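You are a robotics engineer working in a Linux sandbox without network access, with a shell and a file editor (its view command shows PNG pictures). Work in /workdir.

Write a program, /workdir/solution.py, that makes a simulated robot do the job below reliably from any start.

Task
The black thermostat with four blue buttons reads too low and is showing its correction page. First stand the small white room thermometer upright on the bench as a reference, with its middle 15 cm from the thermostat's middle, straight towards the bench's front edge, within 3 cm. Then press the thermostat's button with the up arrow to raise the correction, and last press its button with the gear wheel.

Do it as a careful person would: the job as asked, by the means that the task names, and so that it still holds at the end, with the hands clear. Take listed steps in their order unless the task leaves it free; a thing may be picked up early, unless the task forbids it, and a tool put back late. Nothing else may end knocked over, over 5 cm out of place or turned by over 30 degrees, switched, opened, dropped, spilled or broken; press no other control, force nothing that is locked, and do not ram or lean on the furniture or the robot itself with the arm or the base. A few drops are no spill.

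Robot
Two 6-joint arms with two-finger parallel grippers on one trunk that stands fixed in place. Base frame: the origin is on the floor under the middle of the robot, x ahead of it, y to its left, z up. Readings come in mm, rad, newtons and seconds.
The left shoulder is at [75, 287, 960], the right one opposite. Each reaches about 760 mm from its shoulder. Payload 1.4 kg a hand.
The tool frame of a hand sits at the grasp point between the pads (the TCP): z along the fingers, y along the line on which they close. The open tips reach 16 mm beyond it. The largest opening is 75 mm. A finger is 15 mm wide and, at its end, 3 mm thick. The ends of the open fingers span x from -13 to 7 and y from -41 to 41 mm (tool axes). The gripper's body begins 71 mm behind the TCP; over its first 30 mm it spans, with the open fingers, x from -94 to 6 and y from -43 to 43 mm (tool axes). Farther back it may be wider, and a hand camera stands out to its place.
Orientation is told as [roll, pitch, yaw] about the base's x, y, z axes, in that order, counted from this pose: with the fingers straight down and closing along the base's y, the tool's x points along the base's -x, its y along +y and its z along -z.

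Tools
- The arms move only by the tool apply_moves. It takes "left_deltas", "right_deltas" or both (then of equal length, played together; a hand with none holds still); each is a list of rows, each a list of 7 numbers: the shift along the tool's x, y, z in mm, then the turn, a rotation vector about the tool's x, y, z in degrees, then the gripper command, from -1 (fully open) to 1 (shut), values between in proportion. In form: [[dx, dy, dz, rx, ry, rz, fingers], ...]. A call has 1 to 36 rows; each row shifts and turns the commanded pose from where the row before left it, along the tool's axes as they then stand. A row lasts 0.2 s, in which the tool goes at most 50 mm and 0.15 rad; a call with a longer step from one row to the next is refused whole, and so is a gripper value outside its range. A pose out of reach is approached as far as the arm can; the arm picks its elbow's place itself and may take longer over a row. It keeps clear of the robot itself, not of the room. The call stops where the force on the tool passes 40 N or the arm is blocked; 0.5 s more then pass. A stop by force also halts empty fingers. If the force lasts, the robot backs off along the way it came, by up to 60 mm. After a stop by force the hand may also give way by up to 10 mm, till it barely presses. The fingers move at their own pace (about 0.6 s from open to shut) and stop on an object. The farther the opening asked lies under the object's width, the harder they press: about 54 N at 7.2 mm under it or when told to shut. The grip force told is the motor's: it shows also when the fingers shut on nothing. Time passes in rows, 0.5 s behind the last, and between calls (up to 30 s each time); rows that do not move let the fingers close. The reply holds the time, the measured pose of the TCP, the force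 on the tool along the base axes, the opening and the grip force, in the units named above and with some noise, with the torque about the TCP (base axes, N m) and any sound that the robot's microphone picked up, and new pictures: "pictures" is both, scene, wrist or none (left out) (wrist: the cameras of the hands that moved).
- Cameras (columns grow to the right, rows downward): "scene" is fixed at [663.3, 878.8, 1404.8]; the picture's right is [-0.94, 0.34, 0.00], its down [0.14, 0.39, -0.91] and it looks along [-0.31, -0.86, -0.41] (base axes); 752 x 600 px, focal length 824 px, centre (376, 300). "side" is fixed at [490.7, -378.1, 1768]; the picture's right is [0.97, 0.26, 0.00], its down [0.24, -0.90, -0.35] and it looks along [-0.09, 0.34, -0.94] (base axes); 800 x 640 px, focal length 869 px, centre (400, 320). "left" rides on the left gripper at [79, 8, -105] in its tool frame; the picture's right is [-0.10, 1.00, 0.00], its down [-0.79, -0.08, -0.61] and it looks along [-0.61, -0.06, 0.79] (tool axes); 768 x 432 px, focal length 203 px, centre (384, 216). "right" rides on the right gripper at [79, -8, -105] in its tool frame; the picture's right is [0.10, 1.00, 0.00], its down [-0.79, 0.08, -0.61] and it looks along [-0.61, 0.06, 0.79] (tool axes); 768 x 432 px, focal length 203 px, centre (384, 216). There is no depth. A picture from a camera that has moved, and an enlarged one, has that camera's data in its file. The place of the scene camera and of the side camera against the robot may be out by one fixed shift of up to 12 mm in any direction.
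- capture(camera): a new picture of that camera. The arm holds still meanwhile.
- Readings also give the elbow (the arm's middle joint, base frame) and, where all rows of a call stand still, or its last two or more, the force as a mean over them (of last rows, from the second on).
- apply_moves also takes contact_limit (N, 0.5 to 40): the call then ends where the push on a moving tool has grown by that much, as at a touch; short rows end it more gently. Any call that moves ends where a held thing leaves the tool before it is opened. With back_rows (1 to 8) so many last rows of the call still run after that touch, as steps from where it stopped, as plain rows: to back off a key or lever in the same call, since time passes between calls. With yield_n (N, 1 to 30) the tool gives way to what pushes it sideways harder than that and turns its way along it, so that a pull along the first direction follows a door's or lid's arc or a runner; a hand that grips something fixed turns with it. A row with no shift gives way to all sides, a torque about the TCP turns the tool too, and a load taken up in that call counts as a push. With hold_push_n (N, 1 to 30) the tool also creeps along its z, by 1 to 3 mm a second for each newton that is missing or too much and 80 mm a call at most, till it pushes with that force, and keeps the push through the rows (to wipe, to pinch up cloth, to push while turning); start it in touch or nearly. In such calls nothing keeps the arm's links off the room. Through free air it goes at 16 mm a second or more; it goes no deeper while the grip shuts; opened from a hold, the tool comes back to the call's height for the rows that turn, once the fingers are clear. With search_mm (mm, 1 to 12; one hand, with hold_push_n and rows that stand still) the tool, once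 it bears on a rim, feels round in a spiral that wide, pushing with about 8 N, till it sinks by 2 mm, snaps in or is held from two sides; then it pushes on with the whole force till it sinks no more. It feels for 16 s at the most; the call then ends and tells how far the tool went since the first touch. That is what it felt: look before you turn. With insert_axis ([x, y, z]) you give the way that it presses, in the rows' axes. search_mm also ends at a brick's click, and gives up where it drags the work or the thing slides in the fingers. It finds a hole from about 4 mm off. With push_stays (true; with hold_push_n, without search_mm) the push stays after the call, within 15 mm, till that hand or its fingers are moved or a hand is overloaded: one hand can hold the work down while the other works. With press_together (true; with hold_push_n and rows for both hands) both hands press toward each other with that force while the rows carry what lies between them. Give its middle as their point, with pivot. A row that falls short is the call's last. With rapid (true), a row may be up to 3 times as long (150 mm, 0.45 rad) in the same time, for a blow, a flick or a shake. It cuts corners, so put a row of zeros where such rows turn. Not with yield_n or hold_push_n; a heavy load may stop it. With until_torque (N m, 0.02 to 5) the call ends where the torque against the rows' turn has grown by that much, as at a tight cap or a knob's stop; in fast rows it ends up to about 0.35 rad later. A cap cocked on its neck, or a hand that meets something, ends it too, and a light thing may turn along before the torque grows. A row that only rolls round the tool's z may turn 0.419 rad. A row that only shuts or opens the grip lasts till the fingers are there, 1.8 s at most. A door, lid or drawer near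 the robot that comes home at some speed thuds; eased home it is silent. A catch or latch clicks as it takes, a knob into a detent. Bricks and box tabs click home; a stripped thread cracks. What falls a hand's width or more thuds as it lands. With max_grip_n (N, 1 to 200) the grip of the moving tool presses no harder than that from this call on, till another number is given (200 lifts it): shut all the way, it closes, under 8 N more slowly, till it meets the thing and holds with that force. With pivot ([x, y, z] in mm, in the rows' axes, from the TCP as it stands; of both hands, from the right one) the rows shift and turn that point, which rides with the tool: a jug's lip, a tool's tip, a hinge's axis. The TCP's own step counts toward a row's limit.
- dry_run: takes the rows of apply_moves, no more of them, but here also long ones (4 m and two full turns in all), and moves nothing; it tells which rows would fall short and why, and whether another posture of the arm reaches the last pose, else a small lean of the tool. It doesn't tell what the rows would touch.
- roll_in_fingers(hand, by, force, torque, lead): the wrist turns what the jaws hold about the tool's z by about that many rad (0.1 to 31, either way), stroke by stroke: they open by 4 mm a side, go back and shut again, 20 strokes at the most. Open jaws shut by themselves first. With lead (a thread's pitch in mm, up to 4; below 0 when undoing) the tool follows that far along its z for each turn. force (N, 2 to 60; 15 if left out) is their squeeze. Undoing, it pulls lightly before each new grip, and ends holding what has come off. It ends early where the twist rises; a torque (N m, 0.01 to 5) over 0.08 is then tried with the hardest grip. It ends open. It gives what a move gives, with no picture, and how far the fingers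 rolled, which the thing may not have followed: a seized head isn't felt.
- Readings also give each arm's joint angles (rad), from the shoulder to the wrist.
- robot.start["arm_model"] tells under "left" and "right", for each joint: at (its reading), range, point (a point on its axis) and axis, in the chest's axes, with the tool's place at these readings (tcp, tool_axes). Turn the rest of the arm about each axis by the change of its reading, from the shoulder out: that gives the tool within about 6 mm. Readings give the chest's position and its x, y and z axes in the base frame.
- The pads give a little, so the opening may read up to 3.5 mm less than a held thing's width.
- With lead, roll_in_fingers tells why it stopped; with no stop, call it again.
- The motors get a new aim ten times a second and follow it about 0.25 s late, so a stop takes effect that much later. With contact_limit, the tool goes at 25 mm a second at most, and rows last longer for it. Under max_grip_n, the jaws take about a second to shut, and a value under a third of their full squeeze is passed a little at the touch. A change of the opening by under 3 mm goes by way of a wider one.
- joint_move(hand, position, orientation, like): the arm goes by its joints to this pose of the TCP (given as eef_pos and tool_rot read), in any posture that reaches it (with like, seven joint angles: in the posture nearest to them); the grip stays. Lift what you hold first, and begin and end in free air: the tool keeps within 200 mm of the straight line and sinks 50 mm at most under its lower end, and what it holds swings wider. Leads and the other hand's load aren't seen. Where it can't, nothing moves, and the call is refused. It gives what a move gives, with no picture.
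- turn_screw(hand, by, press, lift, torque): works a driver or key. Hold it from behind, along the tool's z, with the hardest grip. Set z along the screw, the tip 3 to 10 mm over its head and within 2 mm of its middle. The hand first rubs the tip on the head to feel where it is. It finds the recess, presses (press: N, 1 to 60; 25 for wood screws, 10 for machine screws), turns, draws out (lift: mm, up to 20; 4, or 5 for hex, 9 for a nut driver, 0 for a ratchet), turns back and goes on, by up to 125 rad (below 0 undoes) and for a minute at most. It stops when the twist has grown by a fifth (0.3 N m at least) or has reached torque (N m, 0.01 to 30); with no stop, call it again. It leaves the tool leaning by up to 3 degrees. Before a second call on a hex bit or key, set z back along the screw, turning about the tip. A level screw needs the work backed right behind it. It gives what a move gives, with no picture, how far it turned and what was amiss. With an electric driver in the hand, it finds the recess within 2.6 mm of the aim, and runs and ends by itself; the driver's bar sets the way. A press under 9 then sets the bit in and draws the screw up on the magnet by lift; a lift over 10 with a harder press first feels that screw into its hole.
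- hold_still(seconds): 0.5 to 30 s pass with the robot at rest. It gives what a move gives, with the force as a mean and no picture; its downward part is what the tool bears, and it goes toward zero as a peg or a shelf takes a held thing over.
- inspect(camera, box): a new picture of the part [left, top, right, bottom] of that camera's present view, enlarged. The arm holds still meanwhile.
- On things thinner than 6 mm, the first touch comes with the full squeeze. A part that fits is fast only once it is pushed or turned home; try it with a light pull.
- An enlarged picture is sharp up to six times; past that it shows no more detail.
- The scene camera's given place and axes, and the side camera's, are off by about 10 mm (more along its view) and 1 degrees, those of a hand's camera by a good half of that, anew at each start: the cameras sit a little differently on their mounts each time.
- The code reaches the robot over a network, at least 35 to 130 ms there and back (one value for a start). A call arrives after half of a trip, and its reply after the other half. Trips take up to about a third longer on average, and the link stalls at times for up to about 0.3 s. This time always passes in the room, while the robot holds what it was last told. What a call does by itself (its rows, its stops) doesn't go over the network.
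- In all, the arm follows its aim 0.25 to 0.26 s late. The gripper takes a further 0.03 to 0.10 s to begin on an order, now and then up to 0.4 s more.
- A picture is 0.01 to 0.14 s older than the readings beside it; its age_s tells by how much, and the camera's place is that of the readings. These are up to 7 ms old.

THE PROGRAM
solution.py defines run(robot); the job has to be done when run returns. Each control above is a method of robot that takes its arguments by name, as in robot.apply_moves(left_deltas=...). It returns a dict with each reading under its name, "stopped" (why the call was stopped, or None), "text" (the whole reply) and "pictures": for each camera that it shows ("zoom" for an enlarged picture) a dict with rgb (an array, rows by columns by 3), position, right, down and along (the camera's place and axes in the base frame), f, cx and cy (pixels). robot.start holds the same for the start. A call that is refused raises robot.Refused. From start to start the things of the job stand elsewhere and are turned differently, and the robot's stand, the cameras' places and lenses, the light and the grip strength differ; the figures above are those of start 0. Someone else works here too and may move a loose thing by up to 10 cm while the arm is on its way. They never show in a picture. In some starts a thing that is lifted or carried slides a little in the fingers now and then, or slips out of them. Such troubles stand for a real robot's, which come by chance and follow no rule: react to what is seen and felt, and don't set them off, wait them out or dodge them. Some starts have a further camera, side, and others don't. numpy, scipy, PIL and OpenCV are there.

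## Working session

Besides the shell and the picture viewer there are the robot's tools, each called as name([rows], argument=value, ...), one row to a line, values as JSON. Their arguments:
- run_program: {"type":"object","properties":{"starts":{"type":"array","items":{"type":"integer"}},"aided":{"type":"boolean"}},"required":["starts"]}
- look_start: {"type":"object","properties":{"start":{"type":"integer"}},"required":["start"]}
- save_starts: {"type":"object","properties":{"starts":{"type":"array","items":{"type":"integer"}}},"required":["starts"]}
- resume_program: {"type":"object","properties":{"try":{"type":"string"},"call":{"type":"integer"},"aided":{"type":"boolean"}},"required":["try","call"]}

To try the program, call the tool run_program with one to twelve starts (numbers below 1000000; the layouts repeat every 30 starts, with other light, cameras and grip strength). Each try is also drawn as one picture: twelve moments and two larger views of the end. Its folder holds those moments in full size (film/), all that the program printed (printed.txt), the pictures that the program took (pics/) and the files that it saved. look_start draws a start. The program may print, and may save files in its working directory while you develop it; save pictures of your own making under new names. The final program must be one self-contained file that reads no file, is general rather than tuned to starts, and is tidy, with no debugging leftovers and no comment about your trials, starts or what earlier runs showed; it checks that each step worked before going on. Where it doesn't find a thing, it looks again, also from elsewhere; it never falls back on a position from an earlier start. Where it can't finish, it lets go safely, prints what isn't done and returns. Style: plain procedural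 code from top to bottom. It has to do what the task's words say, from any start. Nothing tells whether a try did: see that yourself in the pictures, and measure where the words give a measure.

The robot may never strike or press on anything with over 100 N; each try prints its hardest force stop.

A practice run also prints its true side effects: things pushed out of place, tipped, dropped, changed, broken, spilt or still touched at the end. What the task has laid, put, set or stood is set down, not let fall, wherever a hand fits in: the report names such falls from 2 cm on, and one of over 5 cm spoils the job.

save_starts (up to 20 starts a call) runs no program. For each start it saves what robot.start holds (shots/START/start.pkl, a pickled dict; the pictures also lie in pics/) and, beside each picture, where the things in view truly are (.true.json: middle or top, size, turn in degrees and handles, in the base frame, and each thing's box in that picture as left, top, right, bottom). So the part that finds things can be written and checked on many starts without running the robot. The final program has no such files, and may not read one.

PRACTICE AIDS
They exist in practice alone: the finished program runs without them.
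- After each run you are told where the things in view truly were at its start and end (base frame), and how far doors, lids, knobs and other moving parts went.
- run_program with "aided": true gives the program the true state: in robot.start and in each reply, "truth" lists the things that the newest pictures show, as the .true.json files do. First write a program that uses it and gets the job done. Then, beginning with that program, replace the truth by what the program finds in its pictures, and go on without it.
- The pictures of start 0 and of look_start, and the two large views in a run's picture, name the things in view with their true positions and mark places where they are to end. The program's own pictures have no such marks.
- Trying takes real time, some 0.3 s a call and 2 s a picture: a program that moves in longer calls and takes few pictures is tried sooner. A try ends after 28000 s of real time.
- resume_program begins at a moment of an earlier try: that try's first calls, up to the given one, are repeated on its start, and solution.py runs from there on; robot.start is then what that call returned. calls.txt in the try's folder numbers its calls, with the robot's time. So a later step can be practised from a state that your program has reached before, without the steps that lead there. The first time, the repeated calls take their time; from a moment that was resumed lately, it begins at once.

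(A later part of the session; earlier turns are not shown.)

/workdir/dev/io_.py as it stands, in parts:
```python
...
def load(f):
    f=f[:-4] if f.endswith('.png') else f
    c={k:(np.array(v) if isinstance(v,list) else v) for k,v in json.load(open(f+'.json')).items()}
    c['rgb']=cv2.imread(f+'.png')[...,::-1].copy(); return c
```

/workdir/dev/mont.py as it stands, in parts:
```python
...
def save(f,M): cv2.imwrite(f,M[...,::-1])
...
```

View /workdir/dev/v.png

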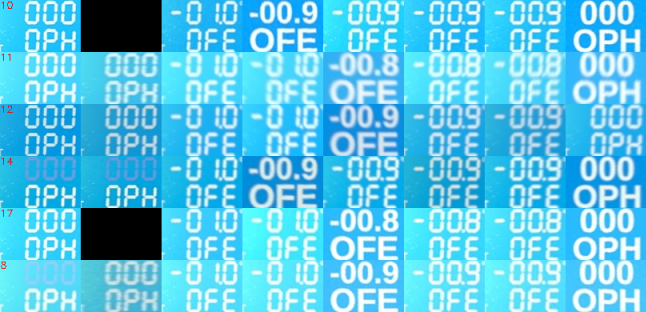

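```bash
cd /workdir; grep -vE '^   off|^  panel|^  seen|changed' runs/022_start8/log.txt | cut -c1-170 | head -120
```

```text
PANEL side [557.11 153.93 856.9 ] [ 3.85  2.1  -3.28] goal [406.25 156.86 799.9 ]
  meter 1.0 [1. 1. 1.] [ 447.51 -167.87  796.4 ] [ -0.64  -0.19 139.84] [0]
  carry left 0.96 [ 0. 40.  0.] 0.26 25.0
  carry right 1.11 [ 0. 40. 80.] 0.35 25.0
  offset right [  1.78  -2.52 -12.26] 0.15
  offset right [  1.78  -2.52 -12.26] 0.15
  view right 1.0 [ 0.22  0.6  -0.77] 0.31 [395.76 109.04 962.86]
PANEL side [557.11 153.94 856.9 ] [ 3.85  2.1  -3.28] goal [406.25 156.87 799.9 ]
  bend right [ 0.81 -0.41  1.58]
PANEL right [549.06 144.95 864.85] [ 3.85  2.1  -3.28] goal [398.21 147.88 807.85]
SPOT [0. 0. 0.]
  view right 1.0 [ 0.4   0.14 -0.91] 0.34 [ 442.29 -159.31  947.48]
  meter 0.98 [1.   1.   0.93] [ 446.21 -184.84  798.56] [ -0.3    0.68 140.22] [0]
  bend right [0.39 0.19 1.65]
  carry left 0.88 [ 0. 50.  0.] 0.35 14.0
  carry right 1.66 [ 0. 40. 60.] 0.35 25.0
  meter 0.98 [1.   1.   0.93] [ 444.15 -186.41  800.02] [  1.    -0.06 140.92] [0]
  bend right [-0.37  0.14  2.29]
  round 40 [-26.3   -2.37 -62.92] [-0.56  0.15  0.77]
  meter 0.86 [1.   0.78 0.7 ] [ 447.95 -188.53  799.65] [  0.44   0.51 139.98] [0]
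  bend right [-0.72  0.63  2.58]
  round 0 [-16.77  -1.04 -36.69] [-0.31  0.16 -0.82]
  meter 0.97 [0.   0.97 0.96] [ 439.36 -182.11  799.64] [  0.21  -4.47 140.21] [0]
  bend right [-0.78 -3.84  2.73]
  round 0 [ 6.58  1.38 -1.29] [2.53 3.48 0.03]
  gripped 21.7 22.4 [ 447.  -187.7  833.9]
  way [-0.6  0.9 24.8] 21.7 True
  way [ 1.05 -3.39 30.2 ] 21.7 True
  way [ 1.7  -1.87 27.1 ] 21.7 True
  way [-0.75  1.44 22.6 ] 21.7 True
  way [ 0.8   3.16 25.3 ] 21.7 True
  way [-1.25 -3.23 23.5 ] 21.7 True
  way [ 1.3   0.09 24.9 ] 21.7 True
  way [ 0.45  1.7  24.8 ] 21.7 True
  way [-0.8  -2.28 23.3 ] 21.7 True
   down [-0.2  -0.98 21.7 ] 0 [-3.9 -6.2 -1. ]
   down [-0.1  -0.38 20.7 ] 0 [-1.4 -3.6  0.3]
   down [ 0.8   1.02 19.2 ] 0 [ 0.3 -0.4  1.4]
   down [ 0.7   1.42 17.8 ] 0 [-0.4  0.3  0.3]
   down [ 0.5   0.62 13.9 ] 0 [0.1 0.1 1.4]
   down [ 0.6   0.72 10.9 ] 0 [-0.2 -0.1  1. ]
   down [0.7  0.02 7.7 ] 0 [-0.1 -0.2  0.8]
   down [0.6  1.32 6.1 ] 0 [1.  0.7 2.6]
   down [1.3  2.42 5.9 ] 1 [-0.8 -1.4  1.7]
   down [2.5  3.82 5.9 ] 2 [-2.3 -3.2  3.5]
   down [3.3  5.12 5.8 ] 3 [1.7 2.6 3.9]
  view right 1.0 [ 0.22  0.6  -0.77] 0.32 [387.73 100.05 970.81]
PANEL side [554.5  149.9  864.85] [ 3.83  2.11 -3.28] goal [403.64 152.83 807.85]
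  bend right [ 0.65 -0.52  1.44]
PANEL right [551.22 143.35 865.25] [ 3.83  2.11 -3.28] goal [400.36 146.28 808.25]
  meter 1.0 [1. 1. 1.] [405.29 162.94 802.3 ] [ 4.97 -1.37 19.97] [0]
MISS [ 4.92 16.66 -5.95] [ 4.97 -1.37]
SPOT [0. 0. 0.]
  carry left 2.07 [0. 0. 0.] 0.35 27.0
  carry right 1.59 [ 0. 40.  0.] 0.29 25.0
  offset left [ 3.97 -4.82  2.83] 0.02
  offset left [ 4.   -4.83  2.78] 0.02
  view left 1.0 [ 0.33 -0.21 -0.92] 0.42 [ 402.23  107.36 1012.63]
PANEL side [554.37 149.69 865.25] [ 3.87  2.09 -3.28] goal [403.52 152.63 808.25]
  bend left [-2.38  0.96  0.65]
PANEL left [549.94 139.87 857.16] [ 3.87  2.09 -3.28] goal [399.09 142.81 800.16]
  meter 1.0 [1. 1. 1.] [404.62 153.14 794.96] [ 0.57 -0.41 20.28] [0]
MISS [ 5.53 10.33 -5.19] [ 0.57 -0.41]
  plan left 1.09 [0.25 0.31 0.92] 0.61 0.33 17.0
  plan right 0.61 [0.34 0.72 0.6 ] 0.39 0.26 8.0
  bend left [ 1.95 -2.76  0.5 ]
PANEL left [549.71 147.43 856.69] [ 3.87  2.09 -3.28] goal [398.86 150.37 799.69]
TAP
  !! 133.5 heard: click
PRESS up 1 True
  view left 1.0 [ 0.33 -0.21 -0.92] 0.44 [ 399.71  108.88 1004.91]
PANEL side [557.18 154.03 856.69] [ 3.76  2.14 -3.32] goal [406.3  156.91 799.69]
  bend left [-2.4   0.77  0.58]
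PANEL left [550.27 140.08 856.66] [ 3.76  2.14 -3.32] goal [399.4  142.97 799.66]
  meter 1.0 [1. 1. 1.] [404.65 153.54 794.75] [ 0.82 -0.24 20.27] [0]
MISS [ 5.25 10.57 -4.92] [ 0.82 -0.24]
  plan left 1.09 [0.28 0.32 0.9 ] 0.59 0.3 17.0
  plan right 0.67 [ 0.31 -0.65  0.69] 0.39 0.3 11.0
  bend left [ 0.36 -2.85  0.93]
PANEL left [551.55 146.75 858.53] [ 3.76  2.14 -3.32] goal [400.68 149.64 801.53]
TAP
  !! 172.5 heard: click
PRESS gear 1 True
  view left 1.0 [ 0.33 -0.21 -0.92] 0.4 [ 402.2   109.28 1006.65]
PANEL side [556.66 153.09 858.53] [ 3.71  2.16 -3.28] goal [405.77 155.96 801.53]
  bend left [-2.3   0.82  0.53]
PANEL left [549.95 140.3  856.99] [ 3.71  2.16 -3.28] goal [399.06 143.17 799.99]
  meter 1.0 [1. 1. 1.] [404.42 153.68 794.81] [ 0.75 -0.37 20.3 ] [0]
MISS [ 5.36 10.51 -5.18] [ 0.75 -0.37]
```

View /workdir/runs/022_start8/film.png

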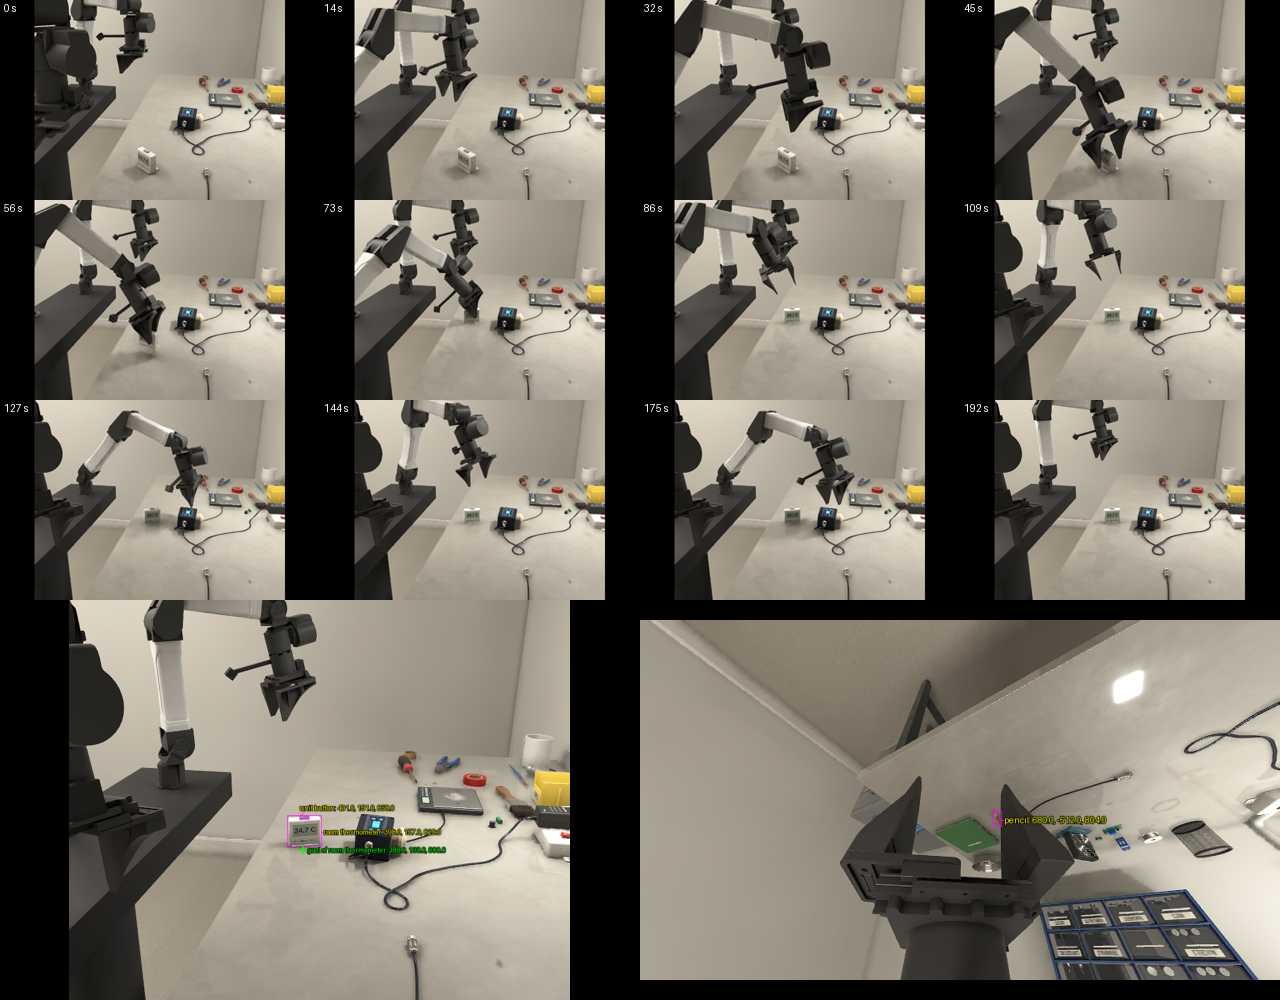

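```bash
cd /workdir; ls runs/022_start8/film; python3 - <<'EOF'
from PIL import Image
ims=[]
for s in (8,10,11,12,14,17):
    im=Image.open(f'runs/022_start{s}/film.png'); print(im.size)
    import numpy as np
    a=np.array(im.convert('RGB')).astype(int)[600:,:640]
    g=(a[...,1]>180)&(a[...,0]<90)&(a[...,2]<90)
    ys,xs=np.nonzero(g)
    if len(ys):
        y=int(np.median(ys))+600; x=int(np.median(xs))
        ims.append(im.crop((x-130,y-14,x+130,y+14)).resize((1040,112),Image.LANCZOS))
out=Image.new('RGB',(1040,112*len(ims)))
for i,m in enumerate(ims): out.paste(m,(0,112*i))
out.save('dev/v.png')
EOF
```

```text
00_0s.png
01_14s.png
02_32s.png
03_45s.png
04_56s.png
05_73s.png
06_86s.png
07_109s.png
08_127s.png
09_144s.png
10_175s.png
11_192s.png
(1280, 1000)
(1280, 1000)
(1280, 1000)
(1280, 1000)
(1280, 1000)
(1280, 1000)
```

View /workdir/dev/v.png

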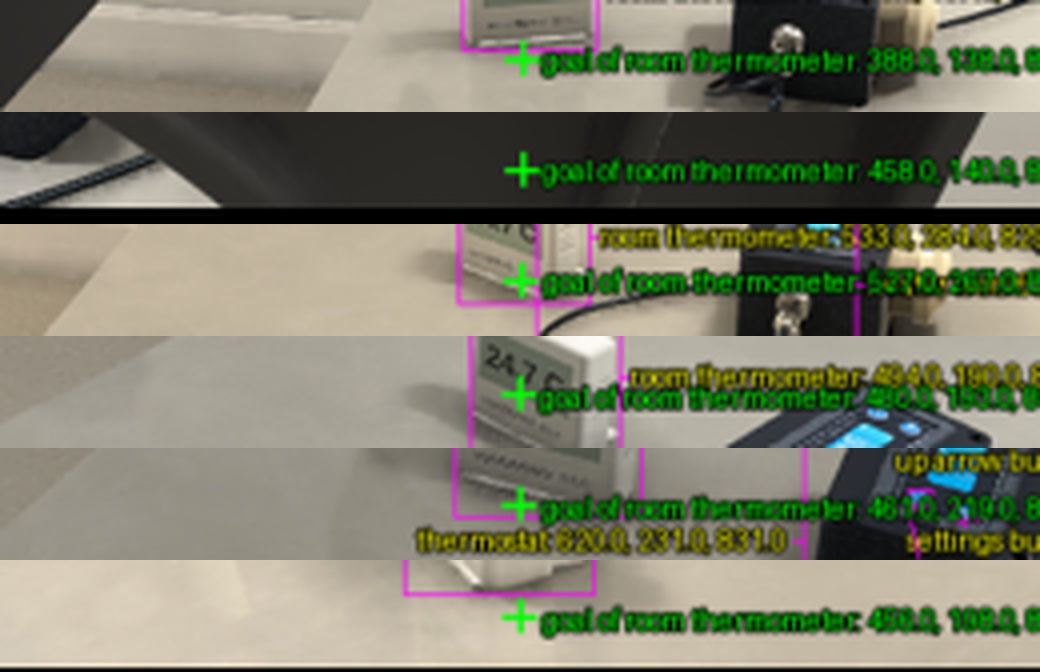

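```bash
cd /workdir; ls; ls shots/17 shots/17/pics; cat shots/17/pics/*side*.true.json | head -c 3000; grep -rl -i goal shots/17 start0 2>/dev/null
```

```text
dev
pics
runs
shots
solution.py
src
start0
shots/17:
pics
start.pkl

shots/17/pics:
000_left.json
000_left.png
000_left.true.json
000_right.json
000_right.png
000_right.true.json
000_scene.json
000_scene.png
000_scene.true.json
000_side.json
000_side.png
000_side.true.json
{"time_s": 0.0, "things": [{"name": "room thermometer", "centre": [529.0, 58.0, 829.0], "size": [66.0, 38.0, 58.0], "yaw": 155.0, "tilt": 0, "foot_top_z": [800.0, 858.0], "box": [500, 363, 569, 408]}, {"name": "work bench", "top": [700.0, 150.0, 800.0], "size": [1640.0, 740.0], "yaw": -90.0}, {"name": "up arrow button", "centre": [639.0, 205.0, 857.0], "handles": [[639.0, 205.0, 858.0]], "moves": "slides", "axis": [-0.03, 0.02, -1.0], "now": -0.0, "shut_open": [0.0, 1.0], "box": [578, 216, 586, 223]}, {"name": "settings button", "centre": [634.0, 154.0, 856.0], "handles": [[634.0, 154.0, 857.0]], "moves": "slides", "axis": [-0.03, 0.02, -1.0], "now": -0.0, "shut_open": [0.0, 1.0], "box": [592, 261, 599, 268]}, {"name": "fan plug", "centre": [616.0, -136.0, 807.0], "size": [13.0, 14.0, 29.0], "yaw": 11.0, "tilt": 95, "foot_top_z": [796.0, 818.0], "box": [664, 519, 685, 549]}, {"name": "fan lock ring", "centre": [615.0, -125.0, 808.0], "handles": [[615.0, -125.0, 808.0]], "moves": "turns", "axis": [0.09, -0.99, -0.08], "pivot": [615.0, -120.0, 808.0], "now": 360.0, "shut_open": [0.0, 360.0], "box": [661, 517, 677, 530]}, {"name": "pencil", "centre": [680.0, -462.0, 804.0], "size": [172.0, 8.0, 8.0], "yaw": -4.0, "tilt": 0, "foot_top_z": [800.0, 808.0]}, {"name": "fan lead", "centre": [732.0, -332.0, 802.0], "corners": [[894.0, -341.0, 803.0], [617.0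, -148.0, 806.0], [628.0, -316.0, 802.0], [854.0, -400.0, 802.0]], "top_z": 806.0, "box": [679, 548, 721, 640]}, {"name": "unit button", "centre": [532.0, 63.0, 858.0], "handles": [[532.0, 63.0, 861.0]], "moves": "slides", "axis": [0.0, 0.0, -1.0], "now": -0.0, "shut_open": [0.0, 2.0], "box": [528, 370, 546, 381]}, {"name": "down arrow button", "centre": [624.0, 207.0, 858.0], "handles": [[624.0, 207.0, 859.0]], "moves": "slides", "axis": [-0.03, 0.02, -1.0], "now": -0.0, "shut_open": [0.0, 1.0], "box": [565, 219, 572, 226]}, {"name": "power button", "centre": [619.0, 155.0, 857.0], "handles": [[619.0, 155.0, 858.0]], "moves": "slides", "axis": [-0.03, 0.02, -1.0], "now": -0.0, "shut_open": [0.0, 1.0], "box": [578, 264, 586, 272]}, {"name": "heater lead", "centre": [622.0, 234.0, 806.0], "corners": [[695.0, 424.0, 808.0], [695.0, 424.0, 808.0], [558.0, 105.0, 803.0], [604.0, 94.0, 830.0]], "top_z": 833.0, "box": [525, 53, 592, 348]}, {"name": "thermostat", "centre": [627.0, 182.0, 830.0], "size": [94.0, 69.0, 57.0], "yaw": -95.0, "tilt": 2, "foot_top_z": [800.0, 860.0], "box": [531, 197, 623, 302]}, {"name": "heater lock ring", "centre": [616.0, 131.0, 834.0], "handles": [[616.0, 131.0, 834.0]], "moves": "turns", "axis": [-0.09, -1.0, -0.02], "pivot": [617.0, 136.0, 834.0], "now": 0.0, "shut_open": [0.0, 360.0], "box": [576, 289, 592, 300]}, {"name": "heater plug", "centre": [615.0, 120.0, 834.0], "size": [13.0, 14.0, 29.0], "yaw": 148.0, "tilt": 91, "foot_top_z": [826.0, 841.0], "box": [580, 297, 596, 320]}, {"name": "notebook", "centre": [700.0, -590.0, 806.0], "size": [155.0, 210.0, 13.0], "yaw": -84.
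```

look_start(start=17)

```text
t: 0.0
left_eef_pos: [293.6, 262.8, 1017.5]
left_tool_rot: [-0.005, -0.002, 0.0]
left_contact_force: [0.0, 0.1, -0.2]
left_ft_torque: [0.0, -0.03, -0.01]
left_width: 75.1
left_grasp_force: 0.1
left_joint angles: [0.129, 0.037, 0.0, 1.639, 1.464, 1.566, 0.129]
left_elbow: [89.1, 295.9, 1224.1]
right_eef_pos: [397.9, -300.7, 885.0]
right_tool_rot: [0.006, -0.005, 0.002]
right_contact_force: [0.8, -0.4, 0.1]
right_ft_torque: [0.01, -0.02, 0.0]
right_width: 75.1
right_grasp_force: 0.1
right_joint angles: [-0.003, 0.466, 0.0, 1.628, 1.042, 1.566, -0.005]
right_elbow: [199.1, -301.1, 1196.0]
chest position: [0.1, 0.1, 960.0]
chest axes: [[1.0, 0.0, 0.0], [0.0, 1.0, 0.0], [0.0, 0.0, 1.0]]
pictures: runs/023_start17/pics/000_scene.png, runs/023_start17/pics/000_right.png, runs/023_start17/pics/000_left.png, runs/023_start17/pics/000_side.png
```

View /workdir/runs/023_start17/pics/000_side.png

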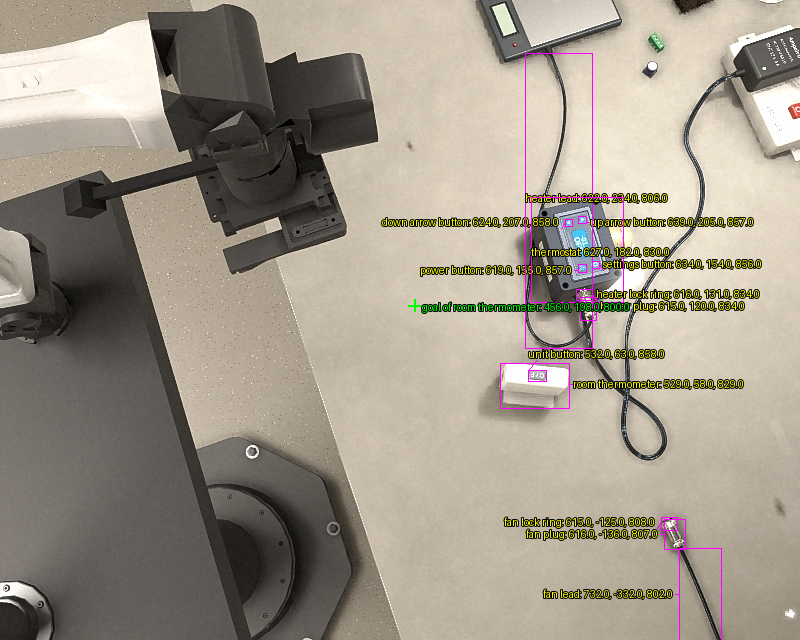

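```bash
cd /workdir; python3 - <<'EOF'
import json,glob
for s in range(30):
    T={}
    for f in glob.glob(f'shots/{s}/pics/*.true.json'):
        d=json.load(open(f))
        for k in d:
            if k not in('time_s','things'): print(k,d[k])
        for t in d['things']: T[t['name']]=t
    t=T.get('thermostat'); b=T.get('work bench'); m=T.get('room thermometer')
    print(s,b and b['top'], t and (t['centre'],t['yaw'],t['tilt'],t['foot_top_z']), m and (m['centre'],m['yaw']), [n for n in T if 'goal' in n])
EOF
```

```text
0 [700.0, 50.0, 800.0] ([558.0, 101.0, 832.0], -92.0, 4, [800.0, 864.0]) ([506.0, -264.0, 829.0], 129.0) []
1 [700.0, 100.0, 800.0] ([622.0, 107.0, 830.0], -96.0, 2, [800.0, 861.0]) ([490.0, -14.0, 829.0], -178.0) []
2 [750.0, 100.0, 800.0] ([594.0, 99.0, 828.0], -90.0, 0, [800.0, 857.0]) ([421.0, -37.0, 829.0], -54.0) []
3 [650.0, 100.0, 800.0] ([602.0, 120.0, 828.0], -92.0, 0, [800.0, 857.0]) ([470.0, -79.0, 829.0], -165.0) []
4 [700.0, 50.0, 800.0] ([649.0, 101.0, 828.0], -99.0, 0, [800.0, 857.0]) ([542.0, -119.0, 829.0], 37.0) []
5 [750.0, 100.0, 800.0] None ([567.0, -221.0, 829.0], -41.0) []
6 [700.0, 150.0, 800.0] ([608.0, 136.0, 831.0], -94.0, 3, [800.0, 861.0]) ([525.0, -162.0, 829.0], -155.0) []
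7 [700.0, 50.0, 800.0] ([649.0, 81.0, 828.0], -98.0, 0, [800.0, 857.0]) ([527.0, -103.0, 829.0], -29.0) []
8 [700.0, 100.0, 800.0] ([544.0, 142.0, 832.0], -93.0, 4, [800.0, 864.0]) ([445.0, -178.0, 829.0], -39.0) []
9 [700.0, 100.0, 800.0] ([543.0, 186.0, 831.0], -93.0, 3, [800.0, 862.0]) ([533.0, -14.0, 829.0], -92.0) []
10 [650.0, 100.0, 800.0] ([608.0, 140.0, 828.0], -90.0, 0, [800.0, 857.0]) ([507.0, -185.0, 829.0], -112.0) []
11 [700.0, 150.0, 800.0] ([686.0, 264.0, 830.0], -95.0, 2, [800.0, 860.0]) ([555.0, 5.0, 829.0], -26.0) []
12 [700.0, 150.0, 800.0] ([643.0, 185.0, 830.0], -95.0, 2, [800.0, 860.0]) ([561.0, 6.0, 829.0], -8.0) []
13 [750.0, 50.0, 800.0] None ([540.0, -119.0, 829.0], -50.0) []
14 [700.0, 150.0, 800.0] ([619.0, 232.0, 831.0], -88.0, 4, [800.0, 863.0]) ([555.0, 100.0, 829.0], 2.0) []
15 [700.0, 100.0, 800.0] ([646.0, 169.0, 830.0], -100.0, 2, [800.0, 860.0]) ([550.0, -147.0, 829.0], 134.0) []
16 [750.0, 100.0, 800.0] ([680.0, 102.0, 830.0], -95.0, 2, [800.0, 860.0]) ([563.0, -162.0, 829.0], -101.0) []
17 [700.0, 150.0, 800.0] ([627.0, 182.0, 830.0], -95.0, 2, [800.0, 860.0]) ([529.0, 58.0, 829.0], 155.0) []
18 [700.0, 100.0, 800.0] ([647.0, 134.0, 830.0], -94.0, 2, [800.0, 860.0]) ([602.0, -59.0, 829.0], 7.0) []
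19 [700.0, 100.0, 800.0] ([639.0, 45.0, 828.0], -90.0, 0, [800.0, 857.0]) ([547.0, -27.0, 829.0], 51.0) []
20 [700.0, 50.0, 800.0] ([581.0, 129.0, 832.0], -89.0, 4, [800.0, 864.0]) ([495.0, -42.0, 829.0], -138.0) []
21 [650.0, 100.0, 800.0] ([616.0, 160.0, 828.0], -93.0, 0, [800.0, 857.0]) ([437.0, 40.0, 829.0], -28.0) []
22 [700.0, 100.0, 800.0] ([564.0, 168.0, 832.0], -90.0, 4, [800.0, 865.0]) ([392.0, -25.0, 829.0], -50.0) []
23 [750.0, 150.0, 800.0] ([673.0, 197.0, 830.0], -101.0, 2, [800.0, 861.0]) ([589.0, -56.0, 829.0], 136.0) []
24 [650.0, 50.0, 800.0] ([518.0, 7.0, 828.0], -90.0, 0, [800.0, 857.0]) ([327.0, -208.0, 829.0], 77.0) []
25 [700.0, 100.0, 800.0] ([628.0, 129.0, 830.0], -96.0, 2, [800.0, 861.0]) ([533.0, -15.0, 829.0], 1.0) []
26 [700.0, 150.0, 800.0] ([609.0, 144.0, 831.0], -91.0, 3, [800.0, 862.0]) ([534.0, 30.0, 829.0], -178.0) []
27 [650.0, 150.0, 800.0] ([553.0, 89.0, 828.0], -90.0, 0, [800.0, 857.0]) ([393.0, -6.0, 829.0], 39.0) []
28 [650.0, 150.0, 800.0] ([586.0, 88.0, 828.0], -90.0, 0, [800.0, 857.0]) ([469.0, -128.0, 829.0], 1.0) []
29 [750.0, 50.0, 800.0] ([683.0, 136.0, 830.0], -94.0, 2, [800.0, 861.0]) ([550.0, -150.0, 829.0], -27.0) []
```

look_start(start=1)

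```text
t: 0.0
left_eef_pos: [276.2, 189.9, 1017.3]
left_tool_rot: [0.0, -0.014, -0.002]
left_contact_force: [0.2, 0.1, 0.0]
left_ft_torque: [-0.01, 0.0, 0.02]
left_width: 75.1
left_grasp_force: 0.1
left_joint angles: [0.403, 0.037, 0.0, 1.637, 1.454, 1.576, 0.401]
left_elbow: [87.0, 287.9, 1224.0]
right_eef_pos: [259.4, -85.2, 1017.7]
right_tool_rot: [0.0, -0.003, 0.001]
right_contact_force: [-0.8, -0.1, 0.6]
right_ft_torque: [-0.01, 0.02, -0.03]
right_width: 75.1
right_grasp_force: 0.1
right_joint angles: [0.724, 0.211, 0.0, 1.442, 1.487, 1.574, 0.723]
right_elbow: [115.9, -249.8, 1218.1]
chest position: [-0.0, 0.1, 960.0]
chest axes: [[1.0, 0.0, 0.0], [0.0, 1.0, 0.0], [0.0, 0.0, 1.0]]
pictures: runs/024_start1/pics/000_scene.png, runs/024_start1/pics/000_right.png, runs/024_start1/pics/000_left.png, runs/024_start1/pics/000_side.png
```

look_start(start=3)

```text
t: 0.0
left_eef_pos: [290.2, 166.3, 1017.2]
left_tool_rot: [0.005, -0.003, -0.002]
left_contact_force: [-0.2, 1.1, 0.1]
left_ft_torque: [0.02, 0.0, -0.02]
left_width: 75.1
left_grasp_force: 0.1
left_joint angles: [0.457, 0.134, 0.0, 1.532, 1.473, 1.576, 0.456]
left_elbow: [110.0, 276.0, 1222.2]
right_eef_pos: [283.3, -434.7, 1014.8]
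right_tool_rot: [-0.012, 0.0, -0.003]
right_contact_force: [0.3, -0.2, 0.2]
right_ft_torque: [0.02, 0.04, 0.02]
right_width: 75.1
right_grasp_force: 0.1
right_joint angles: [-0.461, 0.105, 0.0, 1.576, 1.454, 1.581, -0.457]
right_elbow: [103.0, -321.1, 1222.9]
chest position: [0.1, -0.1, 960.1]
chest axes: [[1.0, 0.0, 0.0], [0.0, 1.0, 0.0], [0.0, 0.0, 1.0]]
pictures: runs/025_start3/pics/000_scene.png, runs/025_start3/pics/000_right.png, runs/025_start3/pics/000_left.png, runs/025_start3/pics/000_side.png
```

look_start(start=4)

```text
t: 0.0
left_eef_pos: [298.8, 145.6, 1017.7]
left_tool_rot: [-0.009, 0.002, -0.005]
left_contact_force: [-0.7, -0.1, -0.1]
left_ft_torque: [-0.03, 0.02, -0.02]
left_width: 74.9
left_grasp_force: 0.0
left_joint angles: [0.497, 0.201, 0.0, 1.454, 1.485, 1.562, 0.49]
left_elbow: [123.9, 265.1, 1219.1]
right_eef_pos: [276.5, -443.9, 1014.8]
right_tool_rot: [-0.012, 0.0, -0.004]
right_contact_force: [0.4, -0.1, 0.0]
right_ft_torque: [-0.03, 0.0, -0.02]
right_width: 74.9
right_grasp_force: 0.1
right_joint angles: [-0.499, 0.099, 0.0, 1.583, 1.454, 1.581, -0.496]
right_elbow: [101.1, -322.1, 1222.9]
chest position: [0.0, -0.0, 959.8]
chest axes: [[1.0, -0.0002, 0.0], [0.0002, 1.0, 0.0], [0.0, 0.0, 1.0]]
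pictures: runs/026_start4/pics/000_scene.png, runs/026_start4/pics/000_right.png, runs/026_start4/pics/000_left.png, runs/026_start4/pics/000_side.png
```

look_start(start=5)

```text
t: 0.0
left_eef_pos: [249.6, 110.1, 1018.0]
left_tool_rot: [0.011, 0.001, -0.003]
left_contact_force: [0.2, 0.3, -0.4]
left_ft_torque: [-0.01, -0.06, 0.02]
left_width: 75.1
left_grasp_force: 0.2
left_joint angles: [0.688, 0.127, 0.0, 1.539, 1.484, 1.578, 0.682]
left_elbow: [100.8, 266.1, 1222.1]
right_eef_pos: [246.5, -480.9, 1015.8]
right_tool_rot: [-0.012, 0.003, -0.006]
right_contact_force: [-0.3, 0.1, -0.7]
right_ft_torque: [-0.04, -0.02, 0.0]
right_width: 75.1
right_grasp_force: 0.0
right_joint angles: [-0.66, 0.084, 0.0, 1.597, 1.456, 1.583, -0.654]
right_elbow: [93.0, -326.1, 1223.0]
chest position: [-0.2, -0.1, 960.1]
chest axes: [[1.0, -0.0002, 0.0], [0.0002, 1.0, 0.0], [0.0, 0.0, 1.0]]
pictures: runs/027_start5/pics/000_scene.png, runs/027_start5/pics/000_right.png, runs/027_start5/pics/000_left.png, runs/027_start5/pics/000_side.png
```

look_start(start=6)

```text
t: 0.0
left_eef_pos: [280.3, 182.4, 1017.4]
left_tool_rot: [0.004, -0.005, -0.003]
left_contact_force: [-0.1, -0.2, -0.1]
left_ft_torque: [0.0, -0.01, 0.02]
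left_width: 74.9
left_grasp_force: 0.0
left_joint angles: [0.422, 0.072, 0.0, 1.602, 1.464, 1.576, 0.419]
left_elbow: [95.1, 283.9, 1223.0]
right_eef_pos: [282.7, -435.9, 1014.2]
right_tool_rot: [-0.012, -0.002, -0.004]
right_contact_force: [0.2, -0.1, -0.4]
right_ft_torque: [-0.03, 0.02, 0.04]
right_width: 74.9
right_grasp_force: 0.1
right_joint angles: [-0.466, 0.105, 0.0, 1.578, 1.452, 1.581, -0.463]
right_elbow: [103.0, -321.2, 1223.1]
chest position: [-0.0, -0.1, 960.1]
chest axes: [[1.0, -0.0002, 0.0], [0.0002, 1.0, 0.0], [0.0, 0.0, 1.0]]
pictures: runs/028_start6/pics/000_scene.png, runs/028_start6/pics/000_right.png, runs/028_start6/pics/000_left.png, runs/028_start6/pics/000_side.png
```

look_start(start=7)

```text
t: 0.0
left_eef_pos: [295.7, 154.0, 1018.0]
left_tool_rot: [-0.008, 0.0, 0.002]
left_contact_force: [-0.5, 0.9, -0.2]
left_ft_torque: [-0.02, 0.01, 0.01]
left_width: 75.1
left_grasp_force: 0.1
left_joint angles: [0.476, 0.171, 0.0, 1.489, 1.478, 1.562, 0.476]
left_elbow: [117.9, 270.0, 1220.1]
right_eef_pos: [251.9, -107.3, 1016.7]
right_tool_rot: [-0.007, -0.004, 0.005]
right_contact_force: [0.1, 0.0, 0.0]
right_ft_torque: [0.01, 0.01, 0.0]
right_width: 75.1
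right_grasp_force: 0.1
right_joint angles: [0.689, 0.134, 0.0, 1.534, 1.475, 1.578, 0.684]
right_elbow: [103.0, -265.2, 1222.0]
chest position: [-0.0, 0.0, 960.0]
chest axes: [[1.0, -0.0002, 0.0], [0.0002, 1.0, 0.0], [0.0, 0.0, 1.0]]
pictures: runs/029_start7/pics/000_scene.png, runs/029_start7/pics/000_right.png, runs/029_start7/pics/000_left.png, runs/029_start7/pics/000_side.png
```

look_start(start=9)

```text
t: 0.0
left_eef_pos: [283.3, 178.8, 1017.4]
left_tool_rot: [0.003, -0.004, -0.001]
left_contact_force: [1.5, -0.3, 0.2]
left_ft_torque: [0.03, 0.01, 0.02]
left_width: 75.0
left_grasp_force: 0.1
left_joint angles: [0.429, 0.087, 0.0, 1.585, 1.468, 1.576, 0.428]
left_elbow: [98.9, 281.9, 1223.1]
right_eef_pos: [293.8, -410.3, 1015.2]
right_tool_rot: [-0.003, 0.005, -0.002]
right_contact_force: [-0.1, -0.4, 0.1]
right_ft_torque: [-0.05, -0.01, 0.02]
right_width: 75.0
right_grasp_force: 0.0
right_joint angles: [-0.375, 0.113, 0.0, 1.567, 1.466, 1.576, -0.374]
right_elbow: [105.9, -317.9, 1222.1]
chest position: [-0.1, -0.1, 960.1]
chest axes: [[1.0, -0.0002, 0.0], [0.0002, 1.0, 0.0], [0.0, 0.0, 1.0]]
pictures: runs/030_start9/pics/000_scene.png, runs/030_start9/pics/000_right.png, runs/030_start9/pics/000_left.png, runs/030_start9/pics/000_side.png
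```

look_start(start=11)

```text
t: 0.0
left_eef_pos: [286.7, 273.7, 1017.2]
left_tool_rot: [0.004, -0.011, 0.0]
left_contact_force: [0.5, 0.6, 0.0]
left_ft_torque: [0.02, 0.03, -0.02]
left_width: 75.0
left_grasp_force: 0.0
left_joint angles: [0.099, -0.002, 0.0, 1.679, 1.456, 1.574, 0.099]
left_elbow: [78.8, 298.0, 1224.1]
right_eef_pos: [397.2, -302.6, 884.4]
right_tool_rot: [-0.005, -0.002, 0.0]
right_contact_force: [-0.9, -0.1, 0.2]
right_ft_torque: [-0.01, -0.01, 0.0]
right_width: 75.0
right_grasp_force: 0.1
right_joint angles: [-0.003, 0.468, 0.0, 1.628, 1.045, 1.576, -0.005]
right_elbow: [199.2, -301.0, 1196.1]
chest position: [0.0, 0.1, 960.0]
chest axes: [[1.0, 0.0, 0.0], [0.0, 1.0, 0.0], [0.0, 0.0, 1.0]]
pictures: runs/031_start11/pics/000_scene.png, runs/031_start11/pics/000_right.png, runs/031_start11/pics/000_left.png, runs/031_start11/pics/000_side.png
```

look_start(start=12)

```text
t: 0.0
left_eef_pos: [277.3, 185.8, 1017.2]
left_tool_rot: [0.004, -0.004, -0.003]
left_contact_force: [-0.1, -0.4, -0.3]
left_ft_torque: [-0.02, 0.0, 0.01]
left_width: 75.0
left_grasp_force: 0.1
left_joint angles: [0.415, 0.058, 0.0, 1.618, 1.464, 1.576, 0.412]
left_elbow: [91.9, 286.1, 1224.1]
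right_eef_pos: [397.8, -300.1, 884.5]
right_tool_rot: [-0.009, -0.004, 0.009]
right_contact_force: [0.2, 0.3, -0.2]
right_ft_torque: [-0.03, 0.02, 0.0]
right_width: 75.0
right_grasp_force: 0.1
right_joint angles: [0.005, 0.468, 0.0, 1.628, 1.042, 1.58, -0.005]
right_elbow: [199.1, -298.9, 1196.0]
chest position: [0.1, -0.0, 960.1]
chest axes: [[1.0, 0.0, 0.0], [0.0, 1.0, 0.0], [0.0, 0.0, 1.0]]
pictures: runs/032_start12/pics/000_scene.png, runs/032_start12/pics/000_right.png, runs/032_start12/pics/000_left.png, runs/032_start12/pics/000_side.png
```

look_start(start=13)

```text
t: 0.0
left_eef_pos: [255.0, 102.4, 1017.8]
left_tool_rot: [0.0, -0.009, 0.0]
left_contact_force: [0.3, 0.3, 0.7]
left_ft_torque: [-0.03, -0.04, -0.01]
left_width: 74.9
left_grasp_force: 0.1
left_joint angles: [0.695, 0.148, 0.0, 1.515, 1.473, 1.578, 0.695]
left_elbow: [105.2, 262.2, 1221.1]
right_eef_pos: [272.7, -449.2, 1014.5]
right_tool_rot: [-0.012, -0.002, -0.002]
right_contact_force: [-0.5, -0.3, 0.0]
right_ft_torque: [-0.03, -0.02, 0.0]
right_width: 74.9
right_grasp_force: 0.1
right_joint angles: [-0.52, 0.094, 0.0, 1.59, 1.45, 1.581, -0.52]
right_elbow: [99.0, -322.1, 1223.1]
chest position: [-0.1, -0.2, 959.8]
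chest axes: [[1.0, 0.0, 0.0], [0.0, 1.0, 0.0], [0.0, 0.0, 1.0]]
pictures: runs/033_start13/pics/000_scene.png, runs/033_start13/pics/000_right.png, runs/033_start13/pics/000_left.png, runs/033_start13/pics/000_side.png
```

look_start(start=15)

```text
t: 0.0
left_eef_pos: [319.3, 231.1, 1017.4]
left_tool_rot: [-0.005, 0.002, -0.002]
left_contact_force: [-0.3, 0.9, 0.2]
left_ft_torque: [-0.01, -0.01, 0.01]
left_width: 75.0
left_grasp_force: 0.1
left_joint angles: [0.222, 0.157, 0.0, 1.506, 1.478, 1.566, 0.218]
left_elbow: [120.1, 287.0, 1221.0]
right_eef_pos: [288.3, -426.4, 1014.5]
right_tool_rot: [-0.014, 0.0, -0.005]
right_contact_force: [-1.1, 0.6, -0.2]
right_ft_torque: [-0.02, -0.02, 0.01]
right_width: 75.0
right_grasp_force: 0.1
right_joint angles: [-0.428, 0.11, 0.0, 1.573, 1.454, 1.583, -0.422]
right_elbow: [104.0, -320.0, 1222.0]
chest position: [-0.0, 0.0, 959.8]
chest axes: [[1.0, -0.0002, 0.0], [0.0002, 1.0, 0.0], [0.0, 0.0, 1.0]]
pictures: runs/034_start15/pics/000_scene.png, runs/034_start15/pics/000_right.png, runs/034_start15/pics/000_left.png, runs/034_start15/pics/000_side.png
```

look_start(start=16)

```text
t: 0.0
left_eef_pos: [301.9, 142.3, 1018.0]
left_tool_rot: [-0.007, 0.002, 0.0]
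left_contact_force: [0.0, -0.1, -0.3]
left_ft_torque: [0.0, 0.01, -0.01]
left_width: 75.0
left_grasp_force: 0.1
left_joint angles: [0.501, 0.216, 0.0, 1.433, 1.489, 1.564, 0.501]
left_elbow: [127.0, 263.2, 1218.2]
right_eef_pos: [272.2, -448.2, 1013.5]
right_tool_rot: [-0.012, 0.002, 0.0]
right_contact_force: [-0.9, -0.6, 0.0]
right_ft_torque: [0.02, -0.03, 0.0]
right_width: 75.0
right_grasp_force: 0.1
right_joint angles: [-0.518, 0.094, 0.0, 1.593, 1.45, 1.583, -0.518]
right_elbow: [98.9, -322.0, 1223.1]
chest position: [-0.0, -0.0, 960.0]
chest axes: [[1.0, -0.0002, 0.0], [0.0002, 1.0, 0.0], [0.0, 0.0, 1.0]]
pictures: runs/035_start16/pics/000_scene.png, runs/035_start16/pics/000_right.png, runs/035_start16/pics/000_left.png, runs/035_start16/pics/000_side.png
```

look_start(start=18)

```text
t: 0.0
left_eef_pos: [298.1, 147.1, 1017.7]
left_tool_rot: [-0.007, 0.003, -0.005]
left_contact_force: [-0.6, 0.7, -0.4]
left_ft_torque: [0.0, -0.02, 0.02]
left_width: 74.9
left_grasp_force: 0.0
left_joint angles: [0.492, 0.197, 0.0, 1.459, 1.485, 1.562, 0.489]
left_elbow: [123.0, 265.9, 1219.0]
right_eef_pos: [284.1, -430.9, 1014.7]
right_tool_rot: [-0.01, 0.003, 0.0]
right_contact_force: [0.1, 0.1, -0.1]
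right_ft_torque: [-0.01, -0.03, 0.0]
right_width: 74.9
right_grasp_force: 0.0
right_joint angles: [-0.447, 0.105, 0.0, 1.578, 1.457, 1.583, -0.447]
right_elbow: [103.1, -321.1, 1223.2]
chest position: [0.1, 0.1, 960.0]
chest axes: [[1.0, -0.0002, 0.0], [0.0002, 1.0, 0.0], [0.0, 0.0, 1.0]]
pictures: runs/036_start18/pics/000_scene.png, runs/036_start18/pics/000_right.png, runs/036_start18/pics/000_left.png, runs/036_start18/pics/000_side.png
```

look_start(start=20)

```text
t: 0.0
left_eef_pos: [289.5, 167.6, 1017.5]
left_tool_rot: [0.002, -0.005, -0.004]
left_contact_force: [0.4, 0.4, -0.5]
left_ft_torque: [-0.01, 0.02, 0.01]
left_width: 74.9
left_grasp_force: 0.1
left_joint angles: [0.454, 0.126, 0.0, 1.541, 1.471, 1.574, 0.449]
left_elbow: [108.1, 277.0, 1222.1]
right_eef_pos: [286.1, -429.1, 1014.2]
right_tool_rot: [-0.01, -0.001, -0.004]
right_contact_force: [-0.4, 0.2, 0.5]
right_ft_torque: [-0.01, 0.01, -0.02]
right_width: 74.9
right_grasp_force: 0.0
right_joint angles: [-0.442, 0.106, 0.0, 1.576, 1.452, 1.58, -0.438]
right_elbow: [102.9, -320.1, 1222.9]
chest position: [0.2, 0.2, 959.9]
chest axes: [[1.0, -0.0002, 0.0], [0.0002, 1.0, 0.0], [0.0, 0.0, 1.0]]
pictures: runs/037_start20/pics/000_scene.png, runs/037_start20/pics/000_right.png, runs/037_start20/pics/000_left.png, runs/037_start20/pics/000_side.png
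```

look_start(start=21)

```text
t: 0.0
left_eef_pos: [279.6, 181.0, 1017.7]
left_tool_rot: [-0.007, 0.0, -0.002]
left_contact_force: [0.4, 0.6, -0.4]
left_ft_torque: [0.0, 0.0, 0.0]
left_width: 75.0
left_grasp_force: 0.0
left_joint angles: [0.421, 0.072, 0.0, 1.602, 1.466, 1.564, 0.419]
left_elbow: [95.0, 284.0, 1223.1]
right_eef_pos: [266.3, -63.2, 1017.6]
right_tool_rot: [0.002, -0.007, 0.0]
right_contact_force: [0.4, 0.3, -0.1]
right_ft_torque: [0.01, -0.02, 0.02]
right_width: 75.0
right_grasp_force: 0.1
right_joint angles: [0.759, 0.288, 0.0, 1.342, 1.506, 1.574, 0.757]
right_elbow: [128.9, -235.0, 1212.9]
chest position: [0.0, 0.1, 960.0]
chest axes: [[1.0, -0.0002, 0.0], [0.0002, 1.0, 0.0], [0.0, 0.0, 1.0]]
pictures: runs/038_start21/pics/000_scene.png, runs/038_start21/pics/000_right.png, runs/038_start21/pics/000_left.png, runs/038_start21/pics/000_side.png
```

look_start(start=22)

```text
t: 0.0
left_eef_pos: [277.7, 182.1, 1017.5]
left_tool_rot: [-0.012, 0.0, -0.005]
left_contact_force: [-0.1, -0.1, 0.2]
left_ft_torque: [-0.02, 0.0, 0.0]
left_width: 75.0
left_grasp_force: 0.0
left_joint angles: [0.417, 0.061, 0.0, 1.613, 1.463, 1.56, 0.412]
left_elbow: [92.8, 284.9, 1224.2]
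right_eef_pos: [393.4, -302.7, 884.5]
right_tool_rot: [-0.005, 0.014, 0.0]
right_contact_force: [-0.4, -0.1, -0.2]
right_ft_torque: [-0.02, 0.01, 0.02]
right_width: 75.0
right_grasp_force: 0.1
right_joint angles: [-0.005, 0.468, 0.0, 1.63, 1.058, 1.576, -0.005]
right_elbow: [199.2, -301.0, 1196.1]
chest position: [-0.1, -0.1, 960.1]
chest axes: [[1.0, 0.0, 0.0], [0.0, 1.0, 0.0], [0.0, 0.0, 1.0]]
pictures: runs/039_start22/pics/000_scene.png, runs/039_start22/pics/000_right.png, runs/039_start22/pics/000_left.png, runs/039_start22/pics/000_side.png
```

look_start(start=23)

```text
t: 0.0
left_eef_pos: [324.5, 229.0, 1018.1]
left_tool_rot: [0.005, -0.012, 0.0]
left_contact_force: [0.2, -0.6, -1.1]
left_ft_torque: [0.0, 0.03, -0.01]
left_width: 74.9
left_grasp_force: 0.0
left_joint angles: [0.23, 0.169, 0.0, 1.489, 1.473, 1.58, 0.23]
left_elbow: [123.1, 285.0, 1220.1]
right_eef_pos: [293.1, -412.2, 1015.7]
right_tool_rot: [-0.009, 0.007, -0.004]
right_contact_force: [1.1, 0.8, 0.0]
right_ft_torque: [0.01, 0.01, 0.02]
right_width: 74.9
right_grasp_force: 0.0
right_joint angles: [-0.379, 0.113, 0.0, 1.564, 1.466, 1.581, -0.377]
right_elbow: [106.0, -318.9, 1222.1]
chest position: [-0.0, 0.0, 960.0]
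chest axes: [[1.0, -0.0002, 0.0], [0.0002, 1.0, 0.0], [0.0, 0.0, 1.0]]
pictures: runs/040_start23/pics/000_scene.png, runs/040_start23/pics/000_right.png, runs/040_start23/pics/000_left.png, runs/040_start23/pics/000_side.png
```

look_start(start=25)

```text
t: 0.0
left_eef_pos: [274.5, 189.2, 1017.5]
left_tool_rot: [-0.007, -0.002, 0.0]
left_contact_force: [0.4, 0.4, 0.2]
left_ft_torque: [-0.03, -0.04, -0.03]
left_width: 74.9
left_grasp_force: 0.0
left_joint angles: [0.401, 0.038, 0.0, 1.637, 1.461, 1.564, 0.401]
left_elbow: [88.1, 288.0, 1224.0]
right_eef_pos: [288.7, -424.2, 1015.3]
right_tool_rot: [-0.012, 0.002, -0.003]
right_contact_force: [0.8, -0.4, -1.0]
right_ft_torque: [-0.04, -0.01, 0.01]
right_width: 74.9
right_grasp_force: 0.0
right_joint angles: [-0.421, 0.108, 0.0, 1.571, 1.459, 1.581, -0.417]
right_elbow: [104.0, -319.9, 1222.0]
chest position: [0.1, -0.2, 960.1]
chest axes: [[1.0, -0.0002, 0.0], [0.0002, 1.0, 0.0], [0.0, 0.0, 1.0]]
pictures: runs/041_start25/pics/000_scene.png, runs/041_start25/pics/000_right.png, runs/041_start25/pics/000_left.png, runs/041_start25/pics/000_side.png
```

look_start(start=26)

```text
t: 0.0
left_eef_pos: [304.9, 249.1, 1017.6]
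left_tool_rot: [-0.005, 0.001, 0.0]
left_contact_force: [-0.1, 0.0, -0.1]
left_ft_torque: [-0.03, 0.01, 0.01]
left_width: 75.0
left_grasp_force: 0.0
left_joint angles: [0.171, 0.089, 0.0, 1.583, 1.47, 1.566, 0.171]
left_elbow: [103.1, 292.9, 1222.8]
right_eef_pos: [267.6, -51.2, 1017.3]
right_tool_rot: [-0.003, 0.002, 0.002]
right_contact_force: [0.0, 1.1, -1.0]
right_ft_torque: [-0.02, 0.02, 0.01]
right_width: 75.0
right_grasp_force: 0.1
right_joint angles: [0.78, 0.337, 0.0, 1.281, 1.527, 1.571, 0.778]
right_elbow: [135.8, -225.0, 1208.9]
chest position: [-0.1, -0.1, 960.0]
chest axes: [[1.0, -0.0002, 0.0], [0.0002, 1.0, 0.0], [0.0, 0.0, 1.0]]
pictures: runs/042_start26/pics/000_scene.png, runs/042_start26/pics/000_right.png, runs/042_start26/pics/000_left.png, runs/042_start26/pics/000_side.png
```

look_start(start=29)

```text
t: 0.0
left_eef_pos: [299.7, 146.0, 1017.6]
left_tool_rot: [0.006, 0.0, -0.007]
left_contact_force: [0.1, 0.3, -0.3]
left_ft_torque: [0.02, 0.01, -0.01]
left_width: 74.9
left_grasp_force: 0.0
left_joint angles: [0.501, 0.208, 0.0, 1.447, 1.491, 1.574, 0.494]
left_elbow: [124.8, 264.0, 1218.0]
right_eef_pos: [281.2, -435.7, 1015.0]
right_tool_rot: [-0.012, 0.0, -0.003]
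right_contact_force: [0.0, -0.3, -0.3]
right_ft_torque: [-0.04, -0.02, 0.01]
right_width: 74.9
right_grasp_force: 0.0
right_joint angles: [-0.466, 0.101, 0.0, 1.58, 1.454, 1.583, -0.463]
right_elbow: [101.9, -320.9, 1223.0]
chest position: [-0.0, 0.1, 959.8]
chest axes: [[1.0, -0.0002, 0.0], [0.0002, 1.0, 0.0], [0.0, 0.0, 1.0]]
pictures: runs/043_start29/pics/000_scene.png, runs/043_start29/pics/000_right.png, runs/043_start29/pics/000_left.png, runs/043_start29/pics/000_side.png
```

```bash
cd /workdir; cat > dev/marks.py <<'EOF'
from PIL import Image, ImageDraw
import numpy as np, glob, re
rows=[]
dirs=['start0']+[d for d in sorted(glob.glob('runs/0[2-4]*')) if 23<=int(d[5:8])<=43]
for d in dirs:
    s=d.split('start')[1]; best=[]
    for cam in ('side','scene','left','right'):
        a=np.array(Image.open(f'{d}/pics/000_{cam}.png').convert('RGB')).astype(int)
        g=(a[...,1]>120)&(a[...,0]<25)&(a[...,2]<25)
        if g.sum()<100: continue
        ys,xs=np.nonzero(g); y=int(np.median(ys))
        row=g[max(y-7,0):y+8]; xx=np.nonzero(row.any(0))[0]; 
        x1=int(np.percentile(np.nonzero(row)[1],99.5))
        crop=Image.fromarray(a.astype(np.uint8)).crop((x1-105,y-8,x1+12,y+8)).resize((351,48),Image.BICUBIC)
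        best.append((g.sum(),crop))
    best.sort(key=lambda b:-b[0])
    im=Image.new('RGB',(60+351*3,48)); ImageDraw.Draw(im).text((5,10),s,font_size=24)
    for i,(n,c) in enumerate(best[:3]): im.paste(c,(60+351*i,0))
    rows.append(im)
out=Image.new('RGB',(rows[0].width,48*len(rows)))
for i,r in enumerate(rows): out.paste(r,(0,48*i))
out.save('dev/v.png')
EOF
python3 dev/marks.py
```

```text
(no output)
```

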